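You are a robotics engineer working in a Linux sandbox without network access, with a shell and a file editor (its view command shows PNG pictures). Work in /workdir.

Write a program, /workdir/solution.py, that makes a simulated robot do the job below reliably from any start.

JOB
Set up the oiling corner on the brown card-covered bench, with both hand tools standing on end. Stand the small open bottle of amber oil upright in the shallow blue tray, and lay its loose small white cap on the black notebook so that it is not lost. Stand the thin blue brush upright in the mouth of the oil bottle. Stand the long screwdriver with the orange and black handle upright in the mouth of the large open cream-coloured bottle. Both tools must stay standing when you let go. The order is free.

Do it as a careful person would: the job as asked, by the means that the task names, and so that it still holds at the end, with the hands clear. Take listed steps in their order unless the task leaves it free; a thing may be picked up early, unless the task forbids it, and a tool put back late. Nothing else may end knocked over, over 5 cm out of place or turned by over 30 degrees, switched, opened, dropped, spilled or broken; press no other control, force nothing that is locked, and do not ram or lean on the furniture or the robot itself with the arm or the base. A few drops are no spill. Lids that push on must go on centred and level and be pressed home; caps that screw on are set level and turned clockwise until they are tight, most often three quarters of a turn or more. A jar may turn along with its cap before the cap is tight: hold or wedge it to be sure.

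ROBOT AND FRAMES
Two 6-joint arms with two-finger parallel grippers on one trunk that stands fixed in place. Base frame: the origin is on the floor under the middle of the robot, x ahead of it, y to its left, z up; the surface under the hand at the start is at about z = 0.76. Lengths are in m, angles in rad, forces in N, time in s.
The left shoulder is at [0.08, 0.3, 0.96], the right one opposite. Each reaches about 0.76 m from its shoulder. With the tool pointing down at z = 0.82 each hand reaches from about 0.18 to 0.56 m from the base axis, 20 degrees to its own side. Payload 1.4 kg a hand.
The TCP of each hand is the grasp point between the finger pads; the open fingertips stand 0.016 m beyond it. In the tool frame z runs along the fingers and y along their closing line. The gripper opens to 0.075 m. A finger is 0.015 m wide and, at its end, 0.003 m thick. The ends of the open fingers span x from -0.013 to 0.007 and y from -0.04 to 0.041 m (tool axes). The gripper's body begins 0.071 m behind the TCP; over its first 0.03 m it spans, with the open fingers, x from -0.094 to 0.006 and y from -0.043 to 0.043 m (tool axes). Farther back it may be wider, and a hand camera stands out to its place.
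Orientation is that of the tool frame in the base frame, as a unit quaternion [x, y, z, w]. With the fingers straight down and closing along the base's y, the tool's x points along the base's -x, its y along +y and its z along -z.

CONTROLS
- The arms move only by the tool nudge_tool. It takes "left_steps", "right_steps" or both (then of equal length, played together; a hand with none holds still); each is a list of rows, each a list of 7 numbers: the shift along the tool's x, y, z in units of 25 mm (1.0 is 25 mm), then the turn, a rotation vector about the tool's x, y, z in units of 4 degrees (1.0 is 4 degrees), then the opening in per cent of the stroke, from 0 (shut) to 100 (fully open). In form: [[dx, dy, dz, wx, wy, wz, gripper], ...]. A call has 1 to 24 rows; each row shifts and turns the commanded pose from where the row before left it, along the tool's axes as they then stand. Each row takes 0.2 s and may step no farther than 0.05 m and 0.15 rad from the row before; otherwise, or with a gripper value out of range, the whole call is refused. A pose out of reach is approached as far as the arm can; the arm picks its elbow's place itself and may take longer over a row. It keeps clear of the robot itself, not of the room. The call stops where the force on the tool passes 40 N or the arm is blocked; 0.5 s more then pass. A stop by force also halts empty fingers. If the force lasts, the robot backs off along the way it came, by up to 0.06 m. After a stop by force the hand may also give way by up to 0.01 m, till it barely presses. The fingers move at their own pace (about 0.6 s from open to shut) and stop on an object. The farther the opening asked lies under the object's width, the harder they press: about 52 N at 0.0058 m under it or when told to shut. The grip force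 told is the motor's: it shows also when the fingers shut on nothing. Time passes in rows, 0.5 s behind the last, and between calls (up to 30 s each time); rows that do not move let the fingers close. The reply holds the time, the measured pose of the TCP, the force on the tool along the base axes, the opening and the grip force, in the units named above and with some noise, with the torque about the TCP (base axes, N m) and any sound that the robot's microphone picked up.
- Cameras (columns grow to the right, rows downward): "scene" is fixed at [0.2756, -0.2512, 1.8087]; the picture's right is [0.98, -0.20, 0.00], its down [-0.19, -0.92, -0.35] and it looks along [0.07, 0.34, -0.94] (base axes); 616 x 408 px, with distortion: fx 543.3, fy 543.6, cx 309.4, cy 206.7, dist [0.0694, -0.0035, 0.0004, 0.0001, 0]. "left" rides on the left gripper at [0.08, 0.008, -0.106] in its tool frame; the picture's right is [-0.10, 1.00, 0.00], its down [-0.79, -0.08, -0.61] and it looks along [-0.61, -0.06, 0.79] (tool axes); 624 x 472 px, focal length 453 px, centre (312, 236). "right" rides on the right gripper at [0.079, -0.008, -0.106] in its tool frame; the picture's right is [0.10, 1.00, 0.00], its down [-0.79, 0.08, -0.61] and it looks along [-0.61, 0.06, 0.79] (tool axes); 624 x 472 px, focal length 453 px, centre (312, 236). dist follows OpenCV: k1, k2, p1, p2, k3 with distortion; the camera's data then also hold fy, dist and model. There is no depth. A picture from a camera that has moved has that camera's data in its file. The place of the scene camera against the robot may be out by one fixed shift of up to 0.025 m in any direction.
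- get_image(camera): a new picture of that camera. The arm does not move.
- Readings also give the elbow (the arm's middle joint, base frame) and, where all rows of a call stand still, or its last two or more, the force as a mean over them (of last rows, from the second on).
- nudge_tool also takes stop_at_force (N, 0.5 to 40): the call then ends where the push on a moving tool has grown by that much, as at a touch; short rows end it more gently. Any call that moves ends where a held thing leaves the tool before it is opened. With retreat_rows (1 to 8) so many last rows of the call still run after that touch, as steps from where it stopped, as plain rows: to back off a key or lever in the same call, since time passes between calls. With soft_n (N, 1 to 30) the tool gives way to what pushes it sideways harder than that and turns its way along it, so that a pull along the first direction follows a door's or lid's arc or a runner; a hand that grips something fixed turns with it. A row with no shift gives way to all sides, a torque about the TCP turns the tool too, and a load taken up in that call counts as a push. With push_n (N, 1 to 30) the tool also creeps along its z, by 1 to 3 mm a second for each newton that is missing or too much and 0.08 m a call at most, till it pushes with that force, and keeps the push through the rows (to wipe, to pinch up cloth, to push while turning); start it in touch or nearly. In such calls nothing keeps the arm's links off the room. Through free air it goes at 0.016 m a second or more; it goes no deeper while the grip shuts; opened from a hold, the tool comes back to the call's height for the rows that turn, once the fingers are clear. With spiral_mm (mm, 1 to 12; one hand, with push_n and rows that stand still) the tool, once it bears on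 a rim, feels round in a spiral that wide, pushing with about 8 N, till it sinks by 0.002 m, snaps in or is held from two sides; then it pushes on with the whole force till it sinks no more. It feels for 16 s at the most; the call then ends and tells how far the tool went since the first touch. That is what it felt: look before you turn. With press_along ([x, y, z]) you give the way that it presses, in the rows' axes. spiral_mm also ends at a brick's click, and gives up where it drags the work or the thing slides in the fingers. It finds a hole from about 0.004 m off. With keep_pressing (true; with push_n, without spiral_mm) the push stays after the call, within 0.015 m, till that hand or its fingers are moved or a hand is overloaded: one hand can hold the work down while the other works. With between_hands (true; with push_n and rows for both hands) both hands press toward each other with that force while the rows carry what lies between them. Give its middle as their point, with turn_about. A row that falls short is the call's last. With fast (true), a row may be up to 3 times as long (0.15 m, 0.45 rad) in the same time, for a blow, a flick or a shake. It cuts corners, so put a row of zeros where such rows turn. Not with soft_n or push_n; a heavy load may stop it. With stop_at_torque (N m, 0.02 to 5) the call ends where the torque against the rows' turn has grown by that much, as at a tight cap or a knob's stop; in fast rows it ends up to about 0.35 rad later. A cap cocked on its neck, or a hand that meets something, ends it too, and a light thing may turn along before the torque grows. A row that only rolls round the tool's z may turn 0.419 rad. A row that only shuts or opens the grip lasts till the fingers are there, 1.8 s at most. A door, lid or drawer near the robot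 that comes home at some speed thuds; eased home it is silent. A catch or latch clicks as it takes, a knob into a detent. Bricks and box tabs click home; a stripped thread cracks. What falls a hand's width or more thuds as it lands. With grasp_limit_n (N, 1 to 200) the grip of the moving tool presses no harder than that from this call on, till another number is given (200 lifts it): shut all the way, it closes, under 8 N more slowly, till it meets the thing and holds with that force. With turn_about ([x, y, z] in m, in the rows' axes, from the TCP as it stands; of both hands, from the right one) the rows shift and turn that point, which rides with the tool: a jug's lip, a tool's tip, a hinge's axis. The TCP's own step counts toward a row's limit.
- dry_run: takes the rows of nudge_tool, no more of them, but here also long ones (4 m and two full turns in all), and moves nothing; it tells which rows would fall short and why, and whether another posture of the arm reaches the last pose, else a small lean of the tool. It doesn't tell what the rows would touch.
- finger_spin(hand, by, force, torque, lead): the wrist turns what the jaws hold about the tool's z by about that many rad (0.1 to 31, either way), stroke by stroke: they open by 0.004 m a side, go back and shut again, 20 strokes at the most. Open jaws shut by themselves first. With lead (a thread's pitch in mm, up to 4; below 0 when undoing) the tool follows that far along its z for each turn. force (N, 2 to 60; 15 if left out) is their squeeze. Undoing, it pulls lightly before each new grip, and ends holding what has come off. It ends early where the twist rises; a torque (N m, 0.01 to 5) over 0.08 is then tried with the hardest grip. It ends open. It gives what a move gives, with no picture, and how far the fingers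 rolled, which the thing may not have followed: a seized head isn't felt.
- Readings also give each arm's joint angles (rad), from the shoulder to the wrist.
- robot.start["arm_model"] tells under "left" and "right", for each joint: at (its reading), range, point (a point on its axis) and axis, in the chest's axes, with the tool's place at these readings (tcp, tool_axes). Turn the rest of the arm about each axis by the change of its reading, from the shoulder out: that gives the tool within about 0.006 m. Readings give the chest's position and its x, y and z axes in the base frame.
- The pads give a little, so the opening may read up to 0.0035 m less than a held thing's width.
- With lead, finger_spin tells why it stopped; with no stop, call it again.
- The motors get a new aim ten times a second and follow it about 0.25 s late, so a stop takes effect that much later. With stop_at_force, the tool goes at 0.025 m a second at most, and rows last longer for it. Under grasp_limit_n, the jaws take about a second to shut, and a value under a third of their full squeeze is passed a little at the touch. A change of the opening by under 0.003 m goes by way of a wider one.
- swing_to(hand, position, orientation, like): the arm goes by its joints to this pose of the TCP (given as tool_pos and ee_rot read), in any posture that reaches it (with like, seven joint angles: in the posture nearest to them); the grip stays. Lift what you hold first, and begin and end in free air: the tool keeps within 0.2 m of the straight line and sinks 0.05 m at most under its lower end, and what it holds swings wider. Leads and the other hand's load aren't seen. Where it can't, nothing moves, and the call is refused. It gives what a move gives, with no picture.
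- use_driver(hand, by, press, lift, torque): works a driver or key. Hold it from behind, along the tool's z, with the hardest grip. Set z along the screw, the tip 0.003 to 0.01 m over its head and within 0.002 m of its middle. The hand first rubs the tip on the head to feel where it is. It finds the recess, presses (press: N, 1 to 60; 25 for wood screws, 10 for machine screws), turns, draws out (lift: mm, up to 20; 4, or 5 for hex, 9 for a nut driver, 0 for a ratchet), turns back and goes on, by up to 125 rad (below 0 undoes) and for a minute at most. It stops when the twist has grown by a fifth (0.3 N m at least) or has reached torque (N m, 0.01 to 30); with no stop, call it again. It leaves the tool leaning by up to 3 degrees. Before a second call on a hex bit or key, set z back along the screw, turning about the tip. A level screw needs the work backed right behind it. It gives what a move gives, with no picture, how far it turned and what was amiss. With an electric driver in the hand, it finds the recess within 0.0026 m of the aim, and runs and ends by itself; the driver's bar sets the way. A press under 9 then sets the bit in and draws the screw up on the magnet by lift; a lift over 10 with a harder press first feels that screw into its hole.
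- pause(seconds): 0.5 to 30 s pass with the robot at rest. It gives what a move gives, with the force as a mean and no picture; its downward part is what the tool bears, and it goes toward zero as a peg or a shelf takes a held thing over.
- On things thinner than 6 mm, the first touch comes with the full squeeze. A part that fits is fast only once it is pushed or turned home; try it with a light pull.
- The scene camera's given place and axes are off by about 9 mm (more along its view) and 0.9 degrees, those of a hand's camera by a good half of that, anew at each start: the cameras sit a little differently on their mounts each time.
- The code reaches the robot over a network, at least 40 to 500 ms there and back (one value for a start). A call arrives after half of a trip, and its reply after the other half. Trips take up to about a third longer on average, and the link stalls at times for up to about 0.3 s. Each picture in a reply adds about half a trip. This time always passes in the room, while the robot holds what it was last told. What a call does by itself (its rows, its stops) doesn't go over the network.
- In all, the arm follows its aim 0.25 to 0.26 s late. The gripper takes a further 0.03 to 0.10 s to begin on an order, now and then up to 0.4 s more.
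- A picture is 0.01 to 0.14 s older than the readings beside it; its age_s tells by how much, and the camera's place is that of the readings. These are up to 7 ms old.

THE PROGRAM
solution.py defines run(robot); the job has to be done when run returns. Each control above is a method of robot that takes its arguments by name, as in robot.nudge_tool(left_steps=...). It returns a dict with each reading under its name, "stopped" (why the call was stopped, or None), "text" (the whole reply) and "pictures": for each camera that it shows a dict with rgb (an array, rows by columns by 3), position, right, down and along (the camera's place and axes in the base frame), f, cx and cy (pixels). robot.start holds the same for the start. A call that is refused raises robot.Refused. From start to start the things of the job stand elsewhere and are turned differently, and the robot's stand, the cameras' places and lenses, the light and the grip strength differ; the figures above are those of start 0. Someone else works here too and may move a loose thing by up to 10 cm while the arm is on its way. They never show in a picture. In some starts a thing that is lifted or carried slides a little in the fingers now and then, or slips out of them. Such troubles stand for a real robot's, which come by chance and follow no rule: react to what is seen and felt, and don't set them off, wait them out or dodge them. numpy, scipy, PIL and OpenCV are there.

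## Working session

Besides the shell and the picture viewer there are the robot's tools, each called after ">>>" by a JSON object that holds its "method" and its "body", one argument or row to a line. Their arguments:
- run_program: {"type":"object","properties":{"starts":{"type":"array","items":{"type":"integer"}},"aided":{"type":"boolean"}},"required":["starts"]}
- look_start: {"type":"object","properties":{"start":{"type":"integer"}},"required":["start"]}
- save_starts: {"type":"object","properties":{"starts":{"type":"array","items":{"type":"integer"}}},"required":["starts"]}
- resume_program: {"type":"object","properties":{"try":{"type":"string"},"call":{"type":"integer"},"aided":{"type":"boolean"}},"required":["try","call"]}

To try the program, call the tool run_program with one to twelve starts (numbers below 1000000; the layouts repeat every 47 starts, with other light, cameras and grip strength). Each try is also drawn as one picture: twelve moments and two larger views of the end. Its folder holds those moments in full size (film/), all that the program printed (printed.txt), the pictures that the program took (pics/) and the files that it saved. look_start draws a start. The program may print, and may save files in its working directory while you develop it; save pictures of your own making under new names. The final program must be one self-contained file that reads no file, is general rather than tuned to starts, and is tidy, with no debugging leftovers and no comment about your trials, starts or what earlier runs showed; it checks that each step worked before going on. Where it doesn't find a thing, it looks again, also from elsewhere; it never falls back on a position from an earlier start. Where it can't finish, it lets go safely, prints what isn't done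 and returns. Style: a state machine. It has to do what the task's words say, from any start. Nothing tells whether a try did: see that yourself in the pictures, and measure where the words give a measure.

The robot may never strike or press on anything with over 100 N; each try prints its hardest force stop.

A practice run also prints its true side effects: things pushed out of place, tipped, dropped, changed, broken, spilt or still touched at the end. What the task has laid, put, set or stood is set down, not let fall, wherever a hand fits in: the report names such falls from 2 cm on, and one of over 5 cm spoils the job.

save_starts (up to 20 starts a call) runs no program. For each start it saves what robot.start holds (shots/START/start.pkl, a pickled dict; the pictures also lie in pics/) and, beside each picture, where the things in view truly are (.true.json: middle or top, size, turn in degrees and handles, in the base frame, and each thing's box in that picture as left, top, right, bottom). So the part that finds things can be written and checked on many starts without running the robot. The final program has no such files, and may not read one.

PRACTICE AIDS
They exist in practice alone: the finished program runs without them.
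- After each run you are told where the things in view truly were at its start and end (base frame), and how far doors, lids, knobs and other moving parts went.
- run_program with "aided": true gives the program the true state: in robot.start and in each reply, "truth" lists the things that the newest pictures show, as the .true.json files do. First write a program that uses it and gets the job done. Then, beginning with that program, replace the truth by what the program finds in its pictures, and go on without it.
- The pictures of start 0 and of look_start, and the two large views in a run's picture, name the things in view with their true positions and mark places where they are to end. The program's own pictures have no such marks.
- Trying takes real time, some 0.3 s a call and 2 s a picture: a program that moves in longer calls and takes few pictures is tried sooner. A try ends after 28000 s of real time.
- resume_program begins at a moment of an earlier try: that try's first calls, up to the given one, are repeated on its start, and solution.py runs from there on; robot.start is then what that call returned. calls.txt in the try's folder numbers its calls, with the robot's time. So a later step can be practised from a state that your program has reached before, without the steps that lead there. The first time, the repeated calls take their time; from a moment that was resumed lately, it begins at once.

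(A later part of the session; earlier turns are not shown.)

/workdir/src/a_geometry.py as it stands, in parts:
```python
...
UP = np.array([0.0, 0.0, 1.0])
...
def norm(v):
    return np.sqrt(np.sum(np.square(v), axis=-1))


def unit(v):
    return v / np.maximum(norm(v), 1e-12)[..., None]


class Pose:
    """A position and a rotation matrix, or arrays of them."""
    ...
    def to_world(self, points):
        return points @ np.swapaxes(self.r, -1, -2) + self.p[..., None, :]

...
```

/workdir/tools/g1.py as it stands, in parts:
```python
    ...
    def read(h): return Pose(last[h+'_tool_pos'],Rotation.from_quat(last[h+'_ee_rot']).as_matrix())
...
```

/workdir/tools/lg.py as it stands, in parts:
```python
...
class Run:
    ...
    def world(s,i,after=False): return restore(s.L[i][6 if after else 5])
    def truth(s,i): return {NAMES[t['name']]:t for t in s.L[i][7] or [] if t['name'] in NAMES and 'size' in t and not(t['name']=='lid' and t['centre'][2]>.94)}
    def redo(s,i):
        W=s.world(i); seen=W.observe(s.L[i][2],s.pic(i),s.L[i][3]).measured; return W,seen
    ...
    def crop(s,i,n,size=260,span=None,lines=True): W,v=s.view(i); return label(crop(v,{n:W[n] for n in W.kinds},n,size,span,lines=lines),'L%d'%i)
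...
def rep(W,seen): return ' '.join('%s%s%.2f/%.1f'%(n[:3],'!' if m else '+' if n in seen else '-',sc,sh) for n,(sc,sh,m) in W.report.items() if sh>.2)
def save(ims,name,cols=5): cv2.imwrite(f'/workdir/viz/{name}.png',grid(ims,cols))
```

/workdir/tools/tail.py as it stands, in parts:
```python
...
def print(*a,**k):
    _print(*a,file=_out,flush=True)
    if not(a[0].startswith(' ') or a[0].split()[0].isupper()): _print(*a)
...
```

```bash
cd /workdir; cat src/e_planning.py; cat tools/tail.py; cat tools/t_held.py
```

```text
# ---------------------------------------------------------------- planning

AZIMUTHS = np.radians(np.arange(0, 360, 7.5))
FINGER_CORNERS = np.array([[0.0072, 0, 0.016], [-0.004, 0, 0.016], [-0.0296, 0, -0.012]])
APPROACH = 0.06
EASY = 1.1
BRUSH_DROP = 0.006
NOSE_DOWN = spin(1, np.pi / 2)

# Where the fingertips go on each thing (along its axis, and for a tool how far past it), its width there,
# the opening to come with, the squeeze, and how little that hold is liked.
Hold = collections.namedtuple("Hold", "along past width opening squeeze dislike")
HOLDS = {
    "cap": [Hold(0.003, 0, 0.028, 0.056, 20, 0)],
    "oil": [Hold(0.036, 0, 0.052, STROKE, 30, 0), Hold(0.085, 0, 0.022, 0.05, 30, 0.3)],
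    "glue": [Hold(0.149, 0, 0.027, 0.06, 50, 0)],
    "brush": [Hold(along, 0.0045, 0.009, 0.034, 200, 0) for along in (BRUSH_END + 0.011, 0.005, 0.03)],
    "screwdriver": [Hold(-0.05, 0.0125, 0.032, 0.058, 200, 0)],
}

# Moving a thing to a goal: the hand takes it with grip number choice of that hold, coming from the side of away.
Move = collections.namedtuple("Move", "merit hand name hold choice away goal end")


def other(hand):
    return "left" if hand == "right" else "right"


def grips(name, pose, hold):
    """TCP poses that hold a thing, and how little each is liked."""
    if name in TOOLS:
        axis, standing = pose.r[:, 0], pose.r[2, 0] < -0.7
        across = unit(np.cross(np.cross(axis, [1, 0, 0] if standing else -UP), axis))
        rolls = AZIMUTHS[::2] if standing else [0.0] if name == "brush" else [0.0, -0.15, 0.15, -0.3, 0.3]
        roll, slant, sign = (a.ravel()[:, None] for a in np.meshgrid(rolls, np.radians(np.arange(45, 131, 5)), [1, -1]))
        inward = across * np.cos(roll) + np.cross(axis, across) * np.sin(roll)
        z, x = axis * np.cos(slant) + inward * np.sin(slant), sign * (axis * np.sin(slant) - inward * np.cos(slant))
        r, point = np.stack([x, np.cross(z, x), z], -1), pose.p + axis * hold.along
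        askew = np.abs(roll[:, 0]) * (not standing)
        dislike, past = 1.5 * askew + 0.25 * np.abs(slant[:, 0] - 1.4), hold.past - 0.35 * hold.opening * askew
    else:
        # The cream bottle's neck is oval and has to be taken across its narrow side.
        azimuths = np.arctan2(pose.r[1, 0], pose.r[0, 0]) + np.array([0, np.pi]) if name == "glue" else AZIMUTHS
        azimuth, tilt = (a.ravel() for a in np.meshgrid(azimuths, np.radians(np.arange(-60, 91, 10))))
        r, point, inward = spin(2, azimuth) @ spin(1, np.pi - tilt), pose.p + UP * hold.along, -UP[None]
        dislike, past = 0.15 * np.abs(tilt - 0.3), hold.past
    deepest = (Pose(np.zeros(3), r).to_world(FINGER_CORNERS - PINCH) * inward[:, None]).sum(-1).max(-1)
    return Pose(point - r @ PINCH + inward * (past - deepest)[:, None], r), dislike + hold.dislike


def turned_all_round(points, r):
    return Pose(np.repeat(points, len(AZIMUTHS), 0), np.tile(spin(2, AZIMUTHS) @ r, (len(points), 1, 1)))


class Goal:
    """Where a thing may be let go: poses relative to its support, and from how high it is lowered there."""

    def __init__(self, support, poses, drop, dislike=0.0, on_end=False):
        self.support, self.poses, self.drop, self.dislike, self.on_end = support, poses, drop, dislike, on_end

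    def placed(self, world):
        return self.poses if self.support is None else world[self.support] @ self.poses


def goal_in(support, spots, height, r, drop):
    poses = turned_all_round(np.c_[spots, np.full(len(spots), height)], r)
    return Goal(support, poses, drop, 8 * norm(poses.p[:, :2]), r is NOSE_DOWN)


GOALS = {
    "cap": goal_in("notebook", [(0, 0), (0.03, 0), (-0.03, 0), (0, 0.05), (0, -0.05)], NOTEBOOK_TOP, np.eye(3), 0.035),
    "oil": goal_in("tray", [(0, 0), (0.015, 0), (-0.015, 0)], TRAY_FLOOR, np.eye(3), 0.035),
    "brush": goal_in("oil", [(0, 0)], 0.004 + BRUSH_DROP + BRUSH_TIP, NOSE_DOWN, OIL_MOUTH + 0.008),
    "screwdriver": goal_in("glue", [(0, 0)], GLUE_MOUTH - 0.002, NOSE_DOWN, DRIVER_TIP + 0.02),
}


class Planner:
    """Finds grips, places, viewpoints and routes for one hand, in the world as it is known now."""

    def __init__(self, world, hand, reserved=NO_BALLS):
        self.world, self.hand, self.reserved = world, hand, reserved
        self.random = np.random.default_rng(len(world.cards) + int(1e4 * norm(world.q[hand])))

    def obstacles(self, without=()):
        return self.world.obstacles(without, [other(self.hand)], self.reserved)

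    def gap(self, q, balls, obstacles, close=False):
        """The arm's least distance from anything. In close work the fingers need less, and may touch the bench."""
        middles, radii = self.world.arm_balls(self.hand, q, balls)
        heights = middles[..., 2] - BENCH
        heights[..., :TIP_BALLS * close] = 1
        gaps = np.minimum(obstacles.distance(middles), heights) - radii
        gaps[..., :ALL_FINGER_BALLS * close] *= 2.5
        return gaps.min(-1)

    def ease(self, tcps, ways, opening, obstacles):
        """How freely the hand moves from each TCP pose along its way: up to 1, below 0 if it can't."""
        ease, ways = np.ones(len(tcps.p)), np.broadcast_to(ways, tcps.p.shape)
        for share in np.linspace(0, 1, 2 + int(norm(ways).max(initial=0) / 0.035)):
            k = np.flatnonzero(ease > 0)
            q = self.world.joints_for(self.hand, tcps[k].shifted(share * ways[k]))
            ease[k] = np.minimum(ease[k], (joint_room(q) - 0.03) / 0.15)
            k, q = k[ease[k] > 0], q[ease[k] > 0]
            ease[k] = np.minimum(ease[k], (self.gap(q, hand_balls(opening), obstacles, True) - 0.003) / 0.015)
        return ease

    def awkwardness(self, tcps):
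        """How little TCP poses are liked for being far out, or for being like one in which a step has failed."""
        far = np.maximum(norm((tcps.p - arm_foot(self.hand))[:, :2]) - 0.45, 0)
        unlike = [norm(tcps.p - tcp.p) / 0.15 + norm((tcps.r - tcp.r).reshape(-1, 9)) / 0.8
                  for hand, tcp in self.world.mishaps if hand == self.hand]
        return far + 0.3 * sum(np.exp(-distance ** 2) for distance in unlike)

    def way_out(self, tcps, opening, obstacles, upward):
        """The easier of the ways between each TCP pose and free air: its ease, and the way."""
        ways = APPROACH * np.array([unit(UP * share - tcps.r[..., 2] * (1 - share)) for share in upward])
        eases = np.array([self.ease(tcps, way, opening, obstacles) - 0.02 * k for k, way in enumerate(ways)])
        return eases.max(0), ways[eases.argmax(0), np.arange(len(tcps.p))]

    def ease_of_placing(self, name, hold, tcps, goal):
        obstacles = self.obstacles([name])
        ease = self.ease(tcps, UP * goal.drop, hold.width, obstacles)
        k = np.flatnonzero(ease > 0)
        ease[k] = np.minimum(ease[k], self.way_back(name, hold, tcps[k], goal)[0])
        return ease

    def way_back(self, name, hold, tcps, goal):
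        upward = (0, 0.3) if name == "screwdriver" and goal.on_end else (0, 0.5, 1)
        return self.way_out(tcps, hold.opening, self.obstacles([name]), upward)

    def moves(self, name, goal):
        """The ways to take a thing such that it can be let go at the goal."""
        pose, found = self.world[name], []
        for hold in HOLDS[name][:1] if goal.on_end else HOLDS[name]:
            tcps, dislike = grips(name, pose, hold)
            dislike = dislike + self.awkwardness(tcps)
            ease, aways = self.way_out(tcps, hold.opening, self.obstacles(), (0, 0.5, 1))
            ease = np.minimum(ease, self.ease(tcps, self.lift(name), hold.width, self.obstacles([name])))
            for k in np.argsort(dislike - ease)[:60]:
                if ease[k] > 0:
                    merits = self.merits(name, hold, tcps[k].inverse() @ pose, goal, tcps[k], ease[k]) - dislike[k]
                    if merits.max() > -np.inf:
                        found.append(Move(merits.max(), self.hand, name, hold, k, aways[k], goal, merits.argmax()))
        return found

    def grip_pose(self, move):
        return grips(move.name, self.world[move.name], move.hold)[0][move.choice]

    def route_to_take(self, move):
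        q = self.world.joints_for(self.hand, self.grip_pose(move).shifted(move.away))
        return self.free_route(q, hand_balls(move.hold.opening))

    def has_routes(self, move):
        pose = self.world[move.name]
        grip, lifted = self.grip_pose(move).inverse() @ pose, pose.shifted(self.lift(move.name))
        return self.route_to_take(move) is not None and self.carrying_route(move, grip, lifted) is not None

    def merits(self, name, hold, grip, goal, origin, limit=1.0):
        """How good each pose of the goal is for a hand with this grip that comes from the origin."""
        tcps = goal.placed(self.world) @ grip.inverse()
        ease = self.ease_of_placing(name, hold, tcps, goal)
        travel = norm(self.world.joints_for(self.hand, tcps) - self.world.joints_for(self.hand, origin))
        merits = 1.5 * np.minimum(ease, limit) + 0.25 * (ease + limit) - 0.06 * travel
        return np.where(ease > 0, merits - goal.dislike - self.awkwardness(tcps), -np.inf)

    def lift(self, name):
        """How a thing is raised before it is carried off: straight up, or along its axis out of a bottle."""
        if name in TOOLS and self.world.free(name):
            return -GOALS[name].drop * self.world[name].r[:, 0]
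        return UP * (0.04 if name in TOOLS else 0.025)

    def route(self, start, end, balls, obstacles, joints=lambda way: way, scale=0.35, low=0.0):
        """Joint angles along a clear way between two points of some space, bent through two more; or None."""
        def joints_along(vias, count):
            corners = np.concatenate([np.broadcast_to(start, vias[..., :1, :].shape), vias,
                                      np.broadcast_to(end, vias[..., :1, :].shape)], -2)
            at = np.linspace(0, 3, 3 * count + 1)
            return joints(np.array([np.interp(at, range(4), row) for row in np.eye(4)]).T @ corners)

        def least(q):
            """The gap that is needed, which is less only close to an end that is tight itself."""
            return np.minimum((end_gaps - 0.003 + 0.05 * norm(q[..., None, :] - ends)).min(-1), 0.014)

        def cost(vias):
            q = joints_along(vias, 9)
            steps, gaps = norm(np.diff(q, axis=-2)), self.gap(q, balls, obstacles)
            faults = 40 * ramp(gaps, 0.03, -0.17) + 400 * np.maximum(least(q) - gaps, 0) + 30 * np.maximum(0.1 - joint_room(q), 0)
            faults += low * (forward(self.hand, q)[0].p[..., 2] - BENCH)
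            return (steps * (1 + faults[..., 1:] + faults[..., :-1]) + 3 * steps ** 2).sum(-1)

        ends = joints(np.array([start, end]))
        end_gaps = self.gap(ends, balls, obstacles)
        straight = start + (end - start) * np.array([[1 / 3], [2 / 3]])
        for boldness in (0.0, 1.0, 2.0, 1.0):
            best, spread = straight[None], np.full(straight.shape, boldness) * scale
            for _ in range(9 if boldness else 0):
                tried = np.vstack([best, best.mean(0) + spread * self.random.standard_normal((90,) + straight.shape)])
                best = tried[np.argsort(cost(tried))[:10]]
                spread = 0.8 * best.std(0) + 0.25 * spread
            q = joints_along(best[0], 30)
            gaps = self.gap(q, balls, obstacles)
            roomy = boldness or gaps.min() > min(gaps[0], gaps[-1], 0.03) - 0.001 and np.median(gaps) > 0.025
            if (roomy and (gaps - least(q)).min() > -0.002 and joint_room(q).min() > min(joint_room(ends).min(), 0.04) - 0.01
                    and norm(np.diff(q, axis=0)).max() < 0.2):
                return q
        return None

    def free_route(self, end, balls):
        return self.route(self.world.q[self.hand], end, balls, self.obstacles())

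    def carrying_route(self, move, grip, start):
        """A low route for a held thing from a pose to above the move's end; a bottle stays upright."""
        balls = np.vstack([hand_balls(move.hold.width), self.world.load_balls(move.name, grip)])
        obstacles, end = self.obstacles([move.name]), move.goal.placed(self.world)[move.end].shifted(UP * move.goal.drop)
        if move.name not in ("oil", "glue"):
            ends = (self.world.joints_for(self.hand, pose @ grip.inverse()) for pose in (start, end))
            return self.route(*ends, balls, obstacles, low=2.0)

        def joints(way):
            return self.world.joints_for(self.hand, Pose(way[..., :3], spin(2, way[..., 3]) @ start.r) @ grip.inverse())

        return self.route(np.r_[start.p, 0], np.r_[end.p, start.step_to(end)[5]], balls, obstacles, joints,
                          np.array([0.05, 0.05, 0.04, 0.3]), low=6.0)

    def viewpoints(self, points, elevations, earlier=(), without=()):
        """Joint angles from which the hand's camera sees the points, best first, unlike the earlier (q, way) views."""
        count, middle, uniform = 36000, points.mean(0), self.random.uniform
        azimuth, distance = uniform(0, 2 * np.pi, count), 0.14 + 0.41 * uniform(0, 1, count) ** 1.4
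        elevation = uniform(elevations[0] - 0.15, elevations[1] + 0.15, count)
        r = spin(2, azimuth) @ spin(1, np.pi / 2 + elevation)
        aside = spin(2, uniform(0, 2 * np.pi, count)) @ spin(1, uniform(-0.1, 0.1, count)) @ spin(0, uniform(-0.28, 0, count))
        cameras = Pose(middle - r[..., 2] * distance[:, None], r @ aside)
        q = self.world.joints_for(self.hand, cameras @ self.world[self.hand + " mount"].inverse())
        local = cameras.to_local(points)
        u, v = np.abs(local[..., 0] / local[..., 2]), local[..., 1] / local[..., 2]
        in_sight = (v > -0.45) & ((u < 0.58) & (v < -0.18) | (u < 0.17) & (v < 0.33))
        k = np.flatnonzero((joint_room(q) > 0.08) & in_sight.all(-1))[:1800]
        gaps = self.gap(q[k], hand_balls(STROKE), self.obstacles())
        k, gaps = k[gaps > 0.03], gaps[gaps > 0.03]
        hidden = self.world.obstacles(without, [other(self.hand)], walls=()).hide(cameras.p[k], points).mean(-1)
        merit = 5 * np.minimum(gaps, 0.06) - 4 * hidden - 3 * distance[k] - 0.1 * norm(q[k] - self.world.q[self.hand])
        merit += 3 * np.minimum(joint_room(q[k]), 0.2) - 5 * np.abs(elevation[k] - np.clip(elevation[k], *elevations))
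        if earlier:
            merit += np.min([1.5 * np.minimum(norm(r[k, :, 2] - way), 0.9) + 0.3 * np.minimum(norm(q[k] - old), 2)
                             for old, way in earlier], 0)
        return [(merit[i], self.hand, q[k[i]], r[k[i], :, 2]) for i in np.argsort(-merit)[:4]]


def best_move(world, name, goal, least=-np.inf):
    """The best move of a thing by either hand for which there are routes, or None."""
    moves = sorted((move for hand in SIDE for move in Planner(world, hand).moves(name, goal)), key=lambda m: -m.merit)
    tried = [move for move in moves[:3] + moves[3:24:4] if move.merit > least]
    return next((move for move in tried if Planner(world, move.hand).has_routes(move)), None)


def free_spots(world, name, points, attitudes, room):
    """Those poses on the bench, of these points and attitudes, at which a thing has so much room around it."""
    poses = Pose(np.repeat(points, len(attitudes), 0), np.tile(attitudes, (len(points), 1, 1)))
    poses.p[:, 2] = BENCH + KINDS[name].rest
    balls = KINDS[name].balls
    gaps = (world.obstacles([name]).distance(poses.to_world(balls[:, :3])) - balls[:, 3]).min(-1)
    return poses[gaps > room]


def spare_places(world, name, bench):
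    """Poses in which a thing can be put aside within the convex outline that is known to be bench, nearest first."""
    x, y = np.meshgrid(np.arange(0.2, 0.75, 0.03), np.arange(-0.4, 0.4, 0.03))
    poses = free_spots(world, name, np.c_[x.ravel(), y.ravel(), 0 * x.ravel()], spin(2, AZIMUTHS[::3]), 0.015)
    ends = poses.to_world(KINDS[name].balls[[0, -1], :3])[..., :2]
    poses = poses[np.array([min(cv2.pointPolygonTest(bench, tuple(end), True) for end in pair) > 0 for pair in ends], bool)]
    return poses[np.argsort(norm(poses.p - world[name].p))[:600]]


def preparing_move(world, name, least, bench, glue_home):
    """A move after which a thing's own move has more than that merit: the tool is laid another way, or the cream
    bottle, unless a tool stands in it, is shifted by so little that it is still in its place."""
    options, best = [], None
    if name in TOOLS and not world.free(name):
        poses = spare_places(world, name, bench)
        options += [(name, poses[k]) for k in np.random.default_rng(0).permutation(min(len(poses.p), 150))[:24]]
    if name != "cap" and glue_home is not None and not world.free("screwdriver"):
        shifts = 0.037 * spin(2, AZIMUTHS[::4])[..., 0]
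        poses = free_spots(world, "glue", glue_home.p + shifts, glue_home.r[None], 0.006)
        options += [("glue", poses[k]) for k in range(len(poses.p))]
    for helper, pose in options:
        then = best_move(world.imagine(helper, pose), name, GOALS[name], least)
        first = then and best_move(world, helper, Goal(None, pose[None], 0.025), least)
        if first:
            best, least = first, min(first.merit, then.merit)
            if least > EASY + 0.3:
                break
    return best


# ---- development only
import pickle,time as _time,traceback
_out=open('dev.txt','w'); _print=print
def print(*a,**k):
    _print(*a,file=_out,flush=True)
    if not(a[0].startswith(' ') or a[0].split()[0].isupper()): _print(*a)
_LOG=[]; _T0=_time.process_time(); _truth={}
def _snap(W):
    d={k:copy.deepcopy(v) for k,v in W.__dict__.items() if k not in('state','held','mounts','kinds','last_view','mishaps')}
    d['state']={k:((v.p,v.r) if isinstance(v,Pose) else v) for k,v in W.state.items()}; d['mounts']={k:(v.p,v.r) for k,v in W.mounts.items()}
    d['held']={h:(n,g.p,g.r) for h,(n,g) in W.held.items()}; d['kinds']={n:(k is KINDS[n]) for n,k in W.kinds.items()}; return d
class _Robot:
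    def __init__(s,r): s.r=r; s.start=r.start; s.Refused=r.Refused; s.n=0; s.t=0
    def nudge_tool(s,**k):
        s.n+=1; a=s.r.nudge_tool(**k); s.t=a['time']; s.last=a; _LOG.append(('reply',s.n,k,{x:y for x,y in a.items() if x not in('pictures','truth')}))
        if a['stopped'] or 'sound' in a['text'].lower() or 'short' in a['text'].lower(): print('      TEXT',[l for l in a['text'].split('\n') if not l.startswith(('left_','right_','chest','time'))])
        return a
    def swing_to(s,**k):
        s.n+=1; print('      RELAX',k['hand']); return s.r.swing_to(**k)
    def get_image(s,**k):
        s.n+=1; a=s.r.get_image(**k); s.truth=a.get('truth'); s.pic=a['pictures'][k['camera']]; return a
def _look(self,camera,missing=()):
    before=_snap(self.world); seen=_look0(self,camera,missing); W=self.world; r=self.robot
    p={k:v for k,v in r.pic.items() if k!='rgb'}; p['jpg']=None
    i=sum(e[0]=='look' for e in _LOG); c=W.last_view.camera
    _LOG.append(('look',r.n,camera,list(missing),p,before,_snap(W),r.truth,seen.measured,(c.p,c.r)))
    print('   L%d c%d %s'%(i,r.n,camera[0]),' '.join('%s%s%.2f/%.1f'%(n[:3],'!' if m else '+' if n in seen.measured else '~' if n in seen.there else '-',sc,sh) for n,(sc,sh,m) in W.report.items() if m or sh>.2 and n in JOB_THINGS)); return seen
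_look0=Job.look; Job.look=_look
def _wrap(n):
    f=getattr(Job,n)
    def g(self):
        m=self.move; print('%s %s c%d t%.0f cpu%.0f'%(n.upper(),self.name,self.robot.n,self.robot.t,_time.process_time()-_T0),('%s %s m%.2f w%d tilt%d'%(m.hand,m.name,m.merit,m.hold.width*1e3,np.degrees(np.arccos(-Planner(self.world,m.hand).grip_pose(m).r[2,2])))) if n=='reach' else ('width %.4f'%self.world.width[m.hand] if n in('carry','align','let_go') else ''),('lean %.1f'%np.degrees(self.lean('screwdriver'))) if n=='choose' and self.world.free('screwdriver') else '')
        _LOG.append(('state',self.robot.n,n,self.name,_snap(self.world))); return f(self)
    g.__name__=n; setattr(Job,n,g)
for _n in 'survey choose find plan reach grasp carry align lower let_go recover'.split(): _wrap(_n)
def _settle(self,hand,tcp,tol,tries=6):
    self.tr=[self.miss(hand,tcp)]; m=_settle0(self,hand,tcp,tol,tries); print('      settle %.1f:'%(tol*1e3),' '.join('%.1f'%(x*1e3) for x in self.tr),'strain %.1f'%(self.strain(hand)*1e3),'err',(self.world.tcp(hand).step_to(tcp)[:3]*-1e3).round(1)); return m
def _glide(self,hand,tcp,pace=0.012):
    _glide0(self,hand,tcp,pace); self.tr=getattr(self,'tr',[])+[self.miss(hand,tcp)]
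def _travel(self,hand,path,pace=None):
    q0,a0,h0=self.world.q[hand],self.aim[hand],self.heading[hand]
    try: _travel0(self,hand,path,pace)
    finally: _LOG.append(('move',self.robot.n,hand,q0,a0,h0,path[-1],self.aim[hand],self.heading[hand],self.world.q[hand],self.robot.last[hand+'_ft_force'],self.world.width[hand]))
_settle0,_glide0,_travel0=Arms.settle,Arms.glide,Arms.travel; Arms.settle,Arms.glide,Arms.travel=_settle,_glide,_travel
def run(robot):
    r=_Robot(robot)
    try: Job(r).run(); _print('end t%.0f calls %d cpu %.0f'%(r.t,r.n,_time.process_time()-_T0))
    except Exception: traceback.print_exc(file=__import__('sys').stdout)
    finally: pickle.dump(_LOG,open('log.pkl','wb'))
# error of (held thing - goal support) against the truth, after each look
exec(open('/workdir/tools/lg.py').read())
def cen(W,n): return W[n].to_world(np.array([{'oil':[0,0,.049],'brush':[.0125,0,0],'screwdriver':[0,0,0],'glue':[0,0,.085],'tray':[0,0,.008]}[n]]))[0]
for d in sorted(x.split('/')[-1] for a in sys.argv[1:] for x in glob.glob('/workdir/runs/'+a+'*') if glob.glob(x+'/log.pkl')):
    R=Run(d); line=d; T={}; was=None
    for i,e in enumerate(R.L):
        now=R.truth(i); T.update(now)
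        if e[5]['held']:
            W=R.world(i,True); h,(n,g)=next(iter(W.held.items()))
            if n in NOT_TRACKED or n not in now or e[2] in(h,'scene') or n not in e[8]: continue
            s=GOALS[n].support; err=(cen(W,n)-cen(W,s))-(np.array(T[n]['centre'])-T[s]['centre'])
            line+=' %s%d%s'%(n[0],i,(err*1e3).round().astype(int).tolist())
    print(line.replace(', ',','),flush=True)
```

```bash
cd /workdir; export OMP_NUM_THREADS=1 OPENBLAS_NUM_THREADS=1; cat tools/t_truth.py; cat tools/lg.py; python tools/t_truth.py 021; python tools/t_truth.py 017; python tools/t_held.py 021; ls runs
```

```text
exec(open('/workdir/tools/lg.py').read())
# unplanned displacements, final state
for d in sorted(x.split('/')[-1] for a in sys.argv[1:] for x in glob.glob("/workdir/runs/"+a+("" if "start" in a else "*")) if glob.glob(x+"/log.pkl")):
    R=Run(d); last={}; print(d); was=set(); T={}
    for i in range(len(R.L)):
        for s in R.S:
            if (R.L[i-1][1] if i else 0)<=s[1]<R.L[i][1]: was|={v[0] for v in s[4]['held'].values()}
        now={v[0] for v in R.L[i][5]['held'].values()}; was|=now
        for n,t in R.truth(i).items():
            v=np.r_[t['centre'],t['yaw']]; T[n]=t
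            if n in was:
                last[n]=v
                if n not in now: was.discard(n)
            elif n in last and (norm(v[:3]-last[n][:3])>.0015 or n in('glue','tray','notebook') and abs(v[3]-last[n][3])>1.5):
                st=[s for s in R.S if s[1]<R.L[i][1]][-1]
                print('  L%d c%d %s/%s'%(i,R.L[i][1],st[2],st[3]),n,v,'d',((v-last[n])*[1e3,1e3,1e3,1]).round(0)); last[n]=v
            last.setdefault(n,v)
    c=lambda n:np.array(T[n]['centre'])
    print('  END oil-tray',((c('oil')-c('tray'))*1e3)[:2],'cap-nb',((c('cap')-c('notebook'))*1e3),'brush',((c('brush')-c('oil'))*1e3),T['brush']['tilt'],'scr',((c('screwdriver')-c('glue'))*1e3),T['screwdriver']['tilt'])
exec(open('/workdir/tools/dev.py').read())
class Run:
    def __init__(s,d):
        s.d='/workdir/runs/'+d if glob.glob('/workdir/runs/'+d) else sorted(glob.glob('/workdir/runs/'+d+'*'))[-1]; s.log=pickle.load(open(s.d+'/log.pkl','rb')); s.L=[e for e in s.log if e[0]=='look']; s.M=[e for e in s.log if e[0]=='move']; s.S=[e for e in s.log if e[0]=='state']
        s.pics=sorted(f for f in glob.glob(s.d+'/pics/*.png') if not f.split('/')[-1].startswith('000'))
    def pic(s,i): return dict(s.L[i][4],rgb=cv2.imread(s.pics[i])[...,::-1])
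    def world(s,i,after=False): return restore(s.L[i][6 if after else 5])
    def truth(s,i): return {NAMES[t['name']]:t for t in s.L[i][7] or [] if t['name'] in NAMES and 'size' in t and not(t['name']=='lid' and t['centre'][2]>.94)}
    def redo(s,i):
        W=s.world(i); seen=W.observe(s.L[i][2],s.pic(i),s.L[i][3]).measured; return W,seen
    def view(s,i):
        W=s.world(i,True); v=View(s.pic(i),Pose(*s.L[i][9])); v.judge_tones(W.cards.get(s.L[i][2])); return W,v
    def show(s,i,z=1): W,v=s.view(i); return label(overlay(v,{n:W[n] for n in W.kinds},z),'L%d'%i)
    def crop(s,i,n,size=260,span=None,lines=True): W,v=s.view(i); return label(crop(v,{n:W[n] for n in W.kinds},n,size,span,lines=lines),'L%d'%i)
def restore(d):
    W=World.__new__(World); W.__dict__.update(copy.deepcopy(d)); W.__dict__.setdefault("mishaps",[]); W.__dict__.setdefault("taken_from",[np.array([.52,-.12,BENCH])]); W.state={k:Pose(*v) if isinstance(v,tuple) else v for k,v in d['state'].items()}; W.mounts={k:Pose(*v) for k,v in d['mounts'].items()}
    W.held={h:(n,Pose(p,r)) for h,(n,p,r) in d['held'].items()}; W.kinds={n:KINDS[n] if k else BRUSH_END_ONLY for n,k in d['kinds'].items()}; return W
def rep(W,seen): return ' '.join('%s%s%.2f/%.1f'%(n[:3],'!' if m else '+' if n in seen else '-',sc,sh) for n,(sc,sh,m) in W.report.items() if sh>.2)
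def save(ims,name,cols=5): cv2.imwrite(f'/workdir/viz/{name}.png',grid(ims,cols))
021_start13
  END oil-tray [ 2. -4.] cap-nb [-2. -2. 13.] brush [ 2.  3. 11.] 90 scr [-1.  2. 84.] 92
021_start16
  END oil-tray [-2.  2.] cap-nb [-2. -1. 13.] brush [ 2.  0. 11.] 90 scr [-7.  0. 84.] 89
021_start2
  END oil-tray [-1.  1.] cap-nb [ 8.  0. 13.] brush [ 1.  0. 11.] 90 scr [-3.  1. 82.] 87
021_start5
  END oil-tray [ 2. -4.] cap-nb [-2.  1. 13.] brush [ 2. -1. 11.] 90 scr [-6.  1. 84.] 79
021_start6
  END oil-tray [-2.  0.] cap-nb [ 0.  1. 13.] brush [ 1. -1. 11.] 93 scr [-2. -2. 83.] 96
021_start8
  L19 c63 choose/cap notebook [   0.4      0.12     0.768 -180.   ] d [   0.    0.    0. -360.]
  END oil-tray [ 6. -5.] cap-nb [-2. -1. 13.] brush [ 1.  3. 10.] 90 scr [-2. -3. 82.] 99
017_start11
  END oil-tray [ 2. -4.] cap-nb [-5. -3. 13.] brush [ 4.  0. 10.] 90 scr [-4. -1. 84.] 88
017_start14
  END oil-tray [-4. -1.] cap-nb [-2. -6. 13.] brush [ 3.  0. 11.] 90 scr [-2.  2. 82.] 99
017_start17
  END oil-tray [1. 4.] cap-nb [-4. -4. 13.] brush [ 1. -1. 11.] 90 scr [ 1.  0. 84.] 101
017_start23
  END oil-tray [-3.  0.] cap-nb [ 3.  0. 13.] brush [ 1. -3. 11.] 90 scr [-2. -1. 83.] 100
017_start3
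  L25 c77 carry/oil glue [ 0.42  -0.192  0.846 19.   ] d [-7. 11.  0. 21.]
  END oil-tray [-1.  0.] cap-nb [-3.  1. 13.] brush [ 1.  2. 11.] 90 scr [-1. -6. 84.] 81
017_start9
  END oil-tray [1. 0.] cap-nb [ 7.  0. 13.] brush [ 1.  4. 11.] 89 scr [-3.  3. 84.] 88
021_start13 o27[1,7,4] b43[2,-2,0] b44[1,0,1] s55[4,2,4] s57[5,3,5] s59[2,4,6] s60[3,1,2]
021_start16 o34[4,-4,-2] b43[1,2,-1] b44[-1,0,1] s55[4,-2,0] s56[4,-1,2] s58[4,2,2] s59[12,1,4]
021_start2 o27[5,-4,-3] b43[3,0,0] b44[1,0,1] s55[5,-1,2] s56[5,-1,1] s58[4,-1,0] s59[4,-1,-1]
021_start5 o32[1,2,0] b41[2,-1,0] b42[1,3,2] s53[3,1,3] s54[5,0,2] s56[3,-1,1] s57[3,-3,0]
021_start6 o27[1,-1,-3] b51[0,1,0] b52[1,0,1] s63[6,-5,-1] s64[4,-5,0] s66[2,-2,1] s67[2,0,0]
021_start8 o34[1,6,5] b43[4,-2,0] b44[3,0,0] s55[5,1,1] s56[4,1,2] s58[3,3,2] s60[3,4,3]
002_start1
004_start0
005_start0
006_start0
007_start0
008_start0
009_start0
010_start0
011_start0
012_start0
013_start14
013_start21
013_start3
013_start33
013_start36
013_start8
014_start0
015_start1
015_start12
015_start3
015_start9
016_start1
016_start12
016_start3
016_start9
017_start11
017_start14
017_start17
017_start23
017_start3
017_start9
018_start10
018_start13
018_start16
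018_start18
018_start2
018_start4
018_start5
018_start6
018_start7
018_start8
019_start7
020_start7
021_start13
021_start16
021_start2
021_start5
021_start6
021_start8
```

```bash
cd /workdir; export OMP_NUM_THREADS=1 OPENBLAS_NUM_THREADS=1; cat tools/dev.py | head -60; cat > tools/t_dirs.py <<'EOF'
exec(open('/workdir/tools/lg.py').read())
for d in sorted(x.split('/')[-1] for a in sys.argv[1:] for x in glob.glob('/workdir/runs/'+a+'*') if glob.glob(x+'/log.pkl')):
    R=Run(d); print(d); T={}
    for i,e in enumerate(R.L):
        now=R.truth(i); T.update(now)
        if e[5]['held']:
            W=R.world(i,True); h,(n,g)=next(iter(W.held.items()))
            if n!='screwdriver' or n not in now or e[2] in(h,'scene') or n not in e[8]: continue
            c=Pose(*e[9]); way=W[n].p-c.p; dist=norm(way); way=way/dist; right=unit(np.cross(way,UP)); up=np.cross(right,way)
            err=(W[n].p-W['glue'].to_world(np.array([[0,0,.085]]))[0])-(np.array(T[n]['centre'])-T['glue']['centre'])
            print('  L%d %s az %4.0f el %3.0f d %.2f'%(i,e[2][0],np.degrees(np.arctan2(way[1],way[0])),np.degrees(np.arcsin(-way[2])),dist),'err',(err*1e3).round(1),'right/up/depth',(np.array([right,up,way])@err*1e3).round(1),'glue' in e[8],'gyaw',T['glue']['yaw'],'lean',np.degrees(np.arccos(-W[n].r[2,0])).round(1),T[n]['tilt'])
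EOF
python tools/t_dirs.py 021
```

```text
import glob,pickle,json,time,sys
def src(upto='z'): return ''.join(open(f).read() for f in sorted(glob.glob('/workdir/src/*.py')) if f.split('/')[-1][0]<=upto)
exec(compile(src(),'/workdir/src/all','exec'))
np.set_printoptions(precision=3,suppress=True,linewidth=200)
NAMES={'bobbin tray':'tray','tally book':'notebook','lid':'cap','small oil bottle':'oil','large glue bottle':'glue','small lint brush':'brush','cross screwdriver':'screwdriver','masking tape roll':'tape','red basket':'basket'}
def truth_poses(things):
    T={}
    for t in things:
        n=NAMES.get(t['name'])
        if n and 'size' in t and not(n=='cap' and t['centre'][2]>.9): T[n]=Pose([*t['centre'][:2],t['centre'][2] if n in('brush','screwdriver') else t['foot_top_z'][0] if t['foot_top_z'][0]>.763 else BENCH],spin(2,np.radians(t['yaw'])))
    if 'brush' in T: T['brush']=T['brush']@Pose([-.0125,0,0])
    if 'tray' in T:
        p=T['tray'].p
        for n,o,y in(('tape',(-.038,-.21),0),('basket',(.157,.186),108),('shoe',(.215,-.05),10)): T.setdefault(n,Pose(p+[*o,0],spin(2,np.radians(y))))
    return T
def shot(s): return pickle.load(open(f'/workdir/shots/{s}/start.pkl','rb')),truth_poses(json.load(open(f'/workdir/shots/{s}/pics/000_scene.true.json'))['things'])
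def cam_of(p): u,_,v=np.linalg.svd(np.stack([p['right'],p['down'],p['along']],1)); return Pose(p['position'],u@v)
def grid(ims,cols=3):
    h=max(i.shape[0] for i in ims); w=max(i.shape[1] for i in ims); W=np.zeros((h*((len(ims)+cols-1)//cols),w*cols,3),np.uint8)
    for k,i in enumerate(ims): W[h*(k//cols):h*(k//cols)+i.shape[0],w*(k%cols):w*(k%cols)+i.shape[1]]=i
    return W
def overlay(v,poses,z=1,col=(0,255,0),im=None,cam=None):
    if im is None: im=cv2.resize(np.clip(v.image*(.6+.4*v.open[...,None]),0,255).astype(np.uint8)[...,::-1],None,fx=z,fy=z,interpolation=cv2.INTER_CUBIC)
    for n,P in poses.items():
        for pts,tone,c,_ in KINDS[n].outlines:
            if tone.startswith('all') or (cam or v.camera).to_local(P.to_world(pts))[:,2].min()<.02: continue
            u=(v.project(P.to_world(pts))+.5)*z-.5; cv2.polylines(im,[np.round(cv2.convexHull(u.astype(np.float32))*16).astype(np.int32)],True,col,1,cv2.LINE_AA,4)
    return im
def crop(v,poses,n,size=260,span=None,cam=None,lines=True):
    P=poses[n]; c=P.to_world(KINDS[n].points).mean(0); u=v.project(c[None])[0]; k=int((span or max(norm(KINDS[n].points-KINDS[n].points.mean(0)).max()*1.15,.03))/v.pixel_size(c)); z=size/(2*k)
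    im=np.pad(overlay(v,poses if lines else {},z,cam=cam),((size,size),(size,size),(0,0))); x,y=np.clip((u*z).astype(int)+size//2,0,[im.shape[1]-size,im.shape[0]-size]); return im[y:y+size,x:x+size].copy()
def label(im,t): cv2.putText(im,t,(2,14),0,.45,(0,255,255)); return im
021_start13
  L55 l az  -86 el  16 d 0.41 err [4.3 2.2 4. ] right/up/depth [-4.4  3.3 -2.9] True gyaw 98.0 lean 2.1 85
  L57 l az  -80 el  35 d 0.41 err [4.6 2.5 4.6] right/up/depth [-5.   2.7 -4. ] True gyaw 98.0 lean 2.2 85
  L59 l az  -80 el  46 d 0.49 err [1.6 4.3 6.3] right/up/depth [-2.3  1.6 -7.3] True gyaw 98.0 lean 0.6 87
  L60 l az -103 el  17 d 0.39 err [2.7 0.8 2.2] right/up/depth [-2.5  1.7 -1.9] True gyaw 98.0 lean 1.6 87
021_start16
  L55 l az  -82 el  16 d 0.41 err [ 3.8 -2.   0.4] right/up/depth [-3.5  1.1  2.2] True gyaw 2.0 lean 1.9 88
  L56 l az -106 el   7 d 0.37 err [ 3.7 -0.9  1.8] right/up/depth [-3.8  1.8 -0.4] True gyaw 2.0 lean 0.9 88
  L58 l az -106 el  23 d 0.40 err [3.6 1.5 1.6] right/up/depth [-3.   0.6 -2.9] True gyaw 2.0 lean 0.9 86
  L59 l az  -77 el  46 d 0.45 err [12.2  0.8  4.5] right/up/depth [-12.1   4.6  -1.8] True gyaw 2.0 lean 5.3 86
021_start2
  L55 l az  -78 el  26 d 0.24 err [ 4.7 -0.7  1.8] right/up/depth [-4.4  2.4  0.8] True gyaw 98.0 lean 3.0 86
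  L56 l az -108 el   9 d 0.25 err [ 4.7 -1.   1.1] right/up/depth [-4.8  1.  -0.7] True gyaw 98.0 lean 2.4 86
  L58 l az -106 el  31 d 0.28 err [ 3.7 -1.4 -0.4] right/up/depth [-4.  -0.2  0.5] True gyaw 98.0 lean 0.4 87
  L59 l az  -48 el  21 d 0.27 err [ 4.1 -1.5 -0.5] right/up/depth [-2.1  0.9  3.8] True gyaw 98.0 lean 1.1 87
021_start5
  L53 l az  -65 el  13 d 0.26 err [3.5 1.5 2.7] right/up/depth [-3.8  2.7 -0.5] True gyaw 98.0 lean 2.5 92
  L54 l az -103 el   4 d 0.26 err [4.7 0.1 1.5] right/up/depth [-4.6  1.5 -1.2] True gyaw 98.0 lean 4.8 92
  L56 l az -102 el  25 d 0.30 err [ 3.1 -0.7  0.6] right/up/depth [-3.2  0.5 -0.2] True gyaw 98.0 lean 2.5 89
  L57 l az  -43 el  21 d 0.38 err [ 3.2 -2.6  0.1] right/up/depth [-0.3  1.6  3.8] True gyaw 98.0 lean 2.2 89
021_start6
  L63 l az  -70 el  17 d 0.28 err [ 5.7 -5.2 -0.7] right/up/depth [-3.6  1.4  6.7] True gyaw -179.0 lean 3.5 86
  L64 l az -106 el  11 d 0.32 err [ 4.3 -4.6 -0.2] right/up/depth [-5.4  0.4  3.2] True gyaw -179.0 lean 2.5 86
  L66 l az -106 el  28 d 0.36 err [ 2.4 -1.9  0.5] right/up/depth [-2.8  1.   0.8] True gyaw -179.0 lean 1.1 88
  L67 l az  -47 el  22 d 0.32 err [ 2.5 -0.2  0.4] right/up/depth [-1.7  1.   1.6] True gyaw -179.0 lean 1.9 88
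021_start8
  L55 l az  -46 el  11 d 0.28 err [4.6 1.1 1.1] right/up/depth [-4.1  1.5  2.1] True gyaw 37.0 lean 0.9 87
  L56 l az  -95 el  18 d 0.32 err [4.2 1.1 2.4] right/up/depth [-4.   1.8 -2.2] True gyaw 37.0 lean 0.8 87
  L58 l az  -94 el  34 d 0.37 err [3.3 3.1 1.7] right/up/depth [-3.  -0.5 -3.7] True gyaw 37.0 lean 1.8 88
  L60 l az  -67 el  28 d 0.34 err [2.6 3.8 2.9] right/up/depth [-3.9  1.3 -3.6] True gyaw 37.0 lean 0.4 87
```

```bash
cd /workdir; export OMP_NUM_THREADS=1 OPENBLAS_NUM_THREADS=1; cat > /tmp/v1.py <<'EOF'
exec(open('/workdir/tools/lg.py').read())
ims=[]
for d,ks in (('021_start2',(55,58,59)),('021_start5',(54,56,57))):
    R=Run(d)
    for i in ks:
        ims.append(R.crop(i,'screwdriver',size=520,span=.11))
    print(R.truth(ks[-1])['screwdriver'],R.truth(ks[-1])['glue'])
save(ims,'c1',3)
EOF
python /tmp/v1.py
```

```text
{'name': 'cross screwdriver', 'centre': [0.456, -0.122, 0.938], 'size': [0.204, 0.034, 0.031], 'yaw': 171.0, 'tilt': 87, 'foot_top_z': [0.835, 1.041], 'handles': [[0.46, -0.123, 0.994]]} {'name': 'large glue bottle', 'centre': [0.458, -0.124, 0.846], 'size': [0.088, 0.07, 0.172], 'yaw': 98.0, 'tilt': 0, 'foot_top_z': [0.76, 0.932]}
{'name': 'cross screwdriver', 'centre': [0.506, -0.224, 0.94], 'size': [0.204, 0.034, 0.031], 'yaw': 102.0, 'tilt': 89, 'foot_top_z': [0.838, 1.043], 'handles': [[0.507, -0.226, 0.997]]} {'name': 'large glue bottle', 'centre': [0.508, -0.224, 0.846], 'size': [0.088, 0.07, 0.172], 'yaw': 98.0, 'tilt': 0, 'foot_top_z': [0.76, 0.932]}
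```

View /workdir/viz/c1.png

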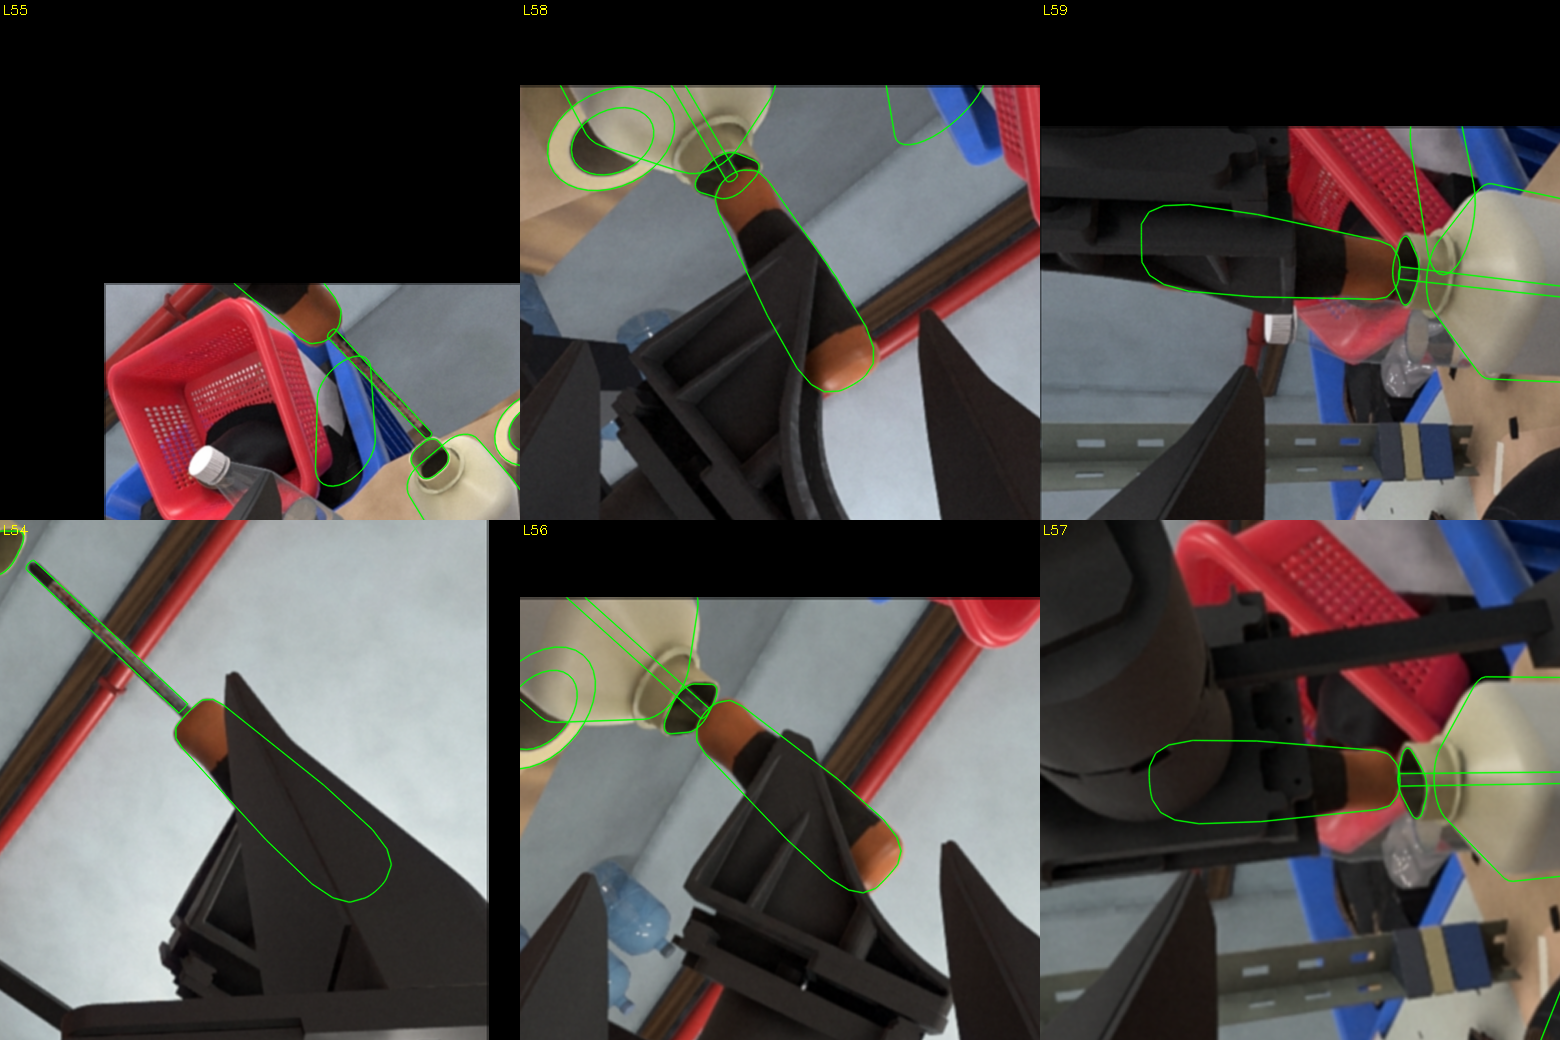

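```bash
cd /workdir; export OMP_NUM_THREADS=1 OPENBLAS_NUM_THREADS=1; cat > /tmp/v2.py <<'EOF'
exec(open('/workdir/tools/lg.py').read())
ims=[]
for d,ks in (('021_start16',(58,59)),('021_start13',(59,60)),('021_start8',(58,60))):
    R=Run(d)
    for i in ks:
        W0=R.world(i); W,seen=R.redo(i); h,(n,g)=next(iter(W.held.items()))
        m=lambda W:(W['screwdriver'].p-W['glue'].to_world(np.array([[0,0,.171]]))[0])*1e3
        print(d,i,rep(W,seen),'before',m(W0).round(1),'logged',m(R.world(i,True)).round(1),'redo',m(W).round(1))
        ims.append(R.crop(i,'screwdriver',size=520,span=.09))
save(ims,'c1',3)
EOF
python /tmp/v2.py
```

```text
021_start16 58 glu+0.90/0.6 scr+0.78/0.7 tap+0.84/0.6 before [-0.   0.4  8. ] logged [1.5 0.7 7.7] redo [1.5 0.7 7.7]
021_start16 59 tra+0.81/0.4 glu+0.76/0.4 scr+0.63/0.7 sho+0.75/0.7 before [ 1.2 -0.2  6.2] logged [ 9.1 -0.1  9.5] redo [ 1.3 -0.2  6.2]
021_start13 59 tra+0.92/1.0 glu+0.72/0.6 oil+0.78/0.8 scr+0.62/0.7 bru+0.99/0.7 sho+0.63/0.4 before [-0.7  0.6  5.4] logged [-0.8  1.7  7.3] redo [-0.8  1.7  7.3]
021_start13 60 glu+0.71/0.6 oil+0.55/0.2 scr+0.83/0.6 before [-1.   1.6  7.2] logged [ 0.3 -1.9  3.2] redo [ 0.3 -1.9  3.2]
021_start8 58 glu+0.83/0.9 scr+0.80/0.8 tap+0.74/0.9 before [ 2.  -0.4  8.8] logged [1.9 1.5 7.7] redo [1.9 1.5 7.7]
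021_start8 60 glu+0.91/0.7 scr+0.79/0.6 tap+0.92/1.0 before [1.5 1.4 7.3] logged [1.2 2.1 7.9] redo [1.2 2.1 7.9]
```

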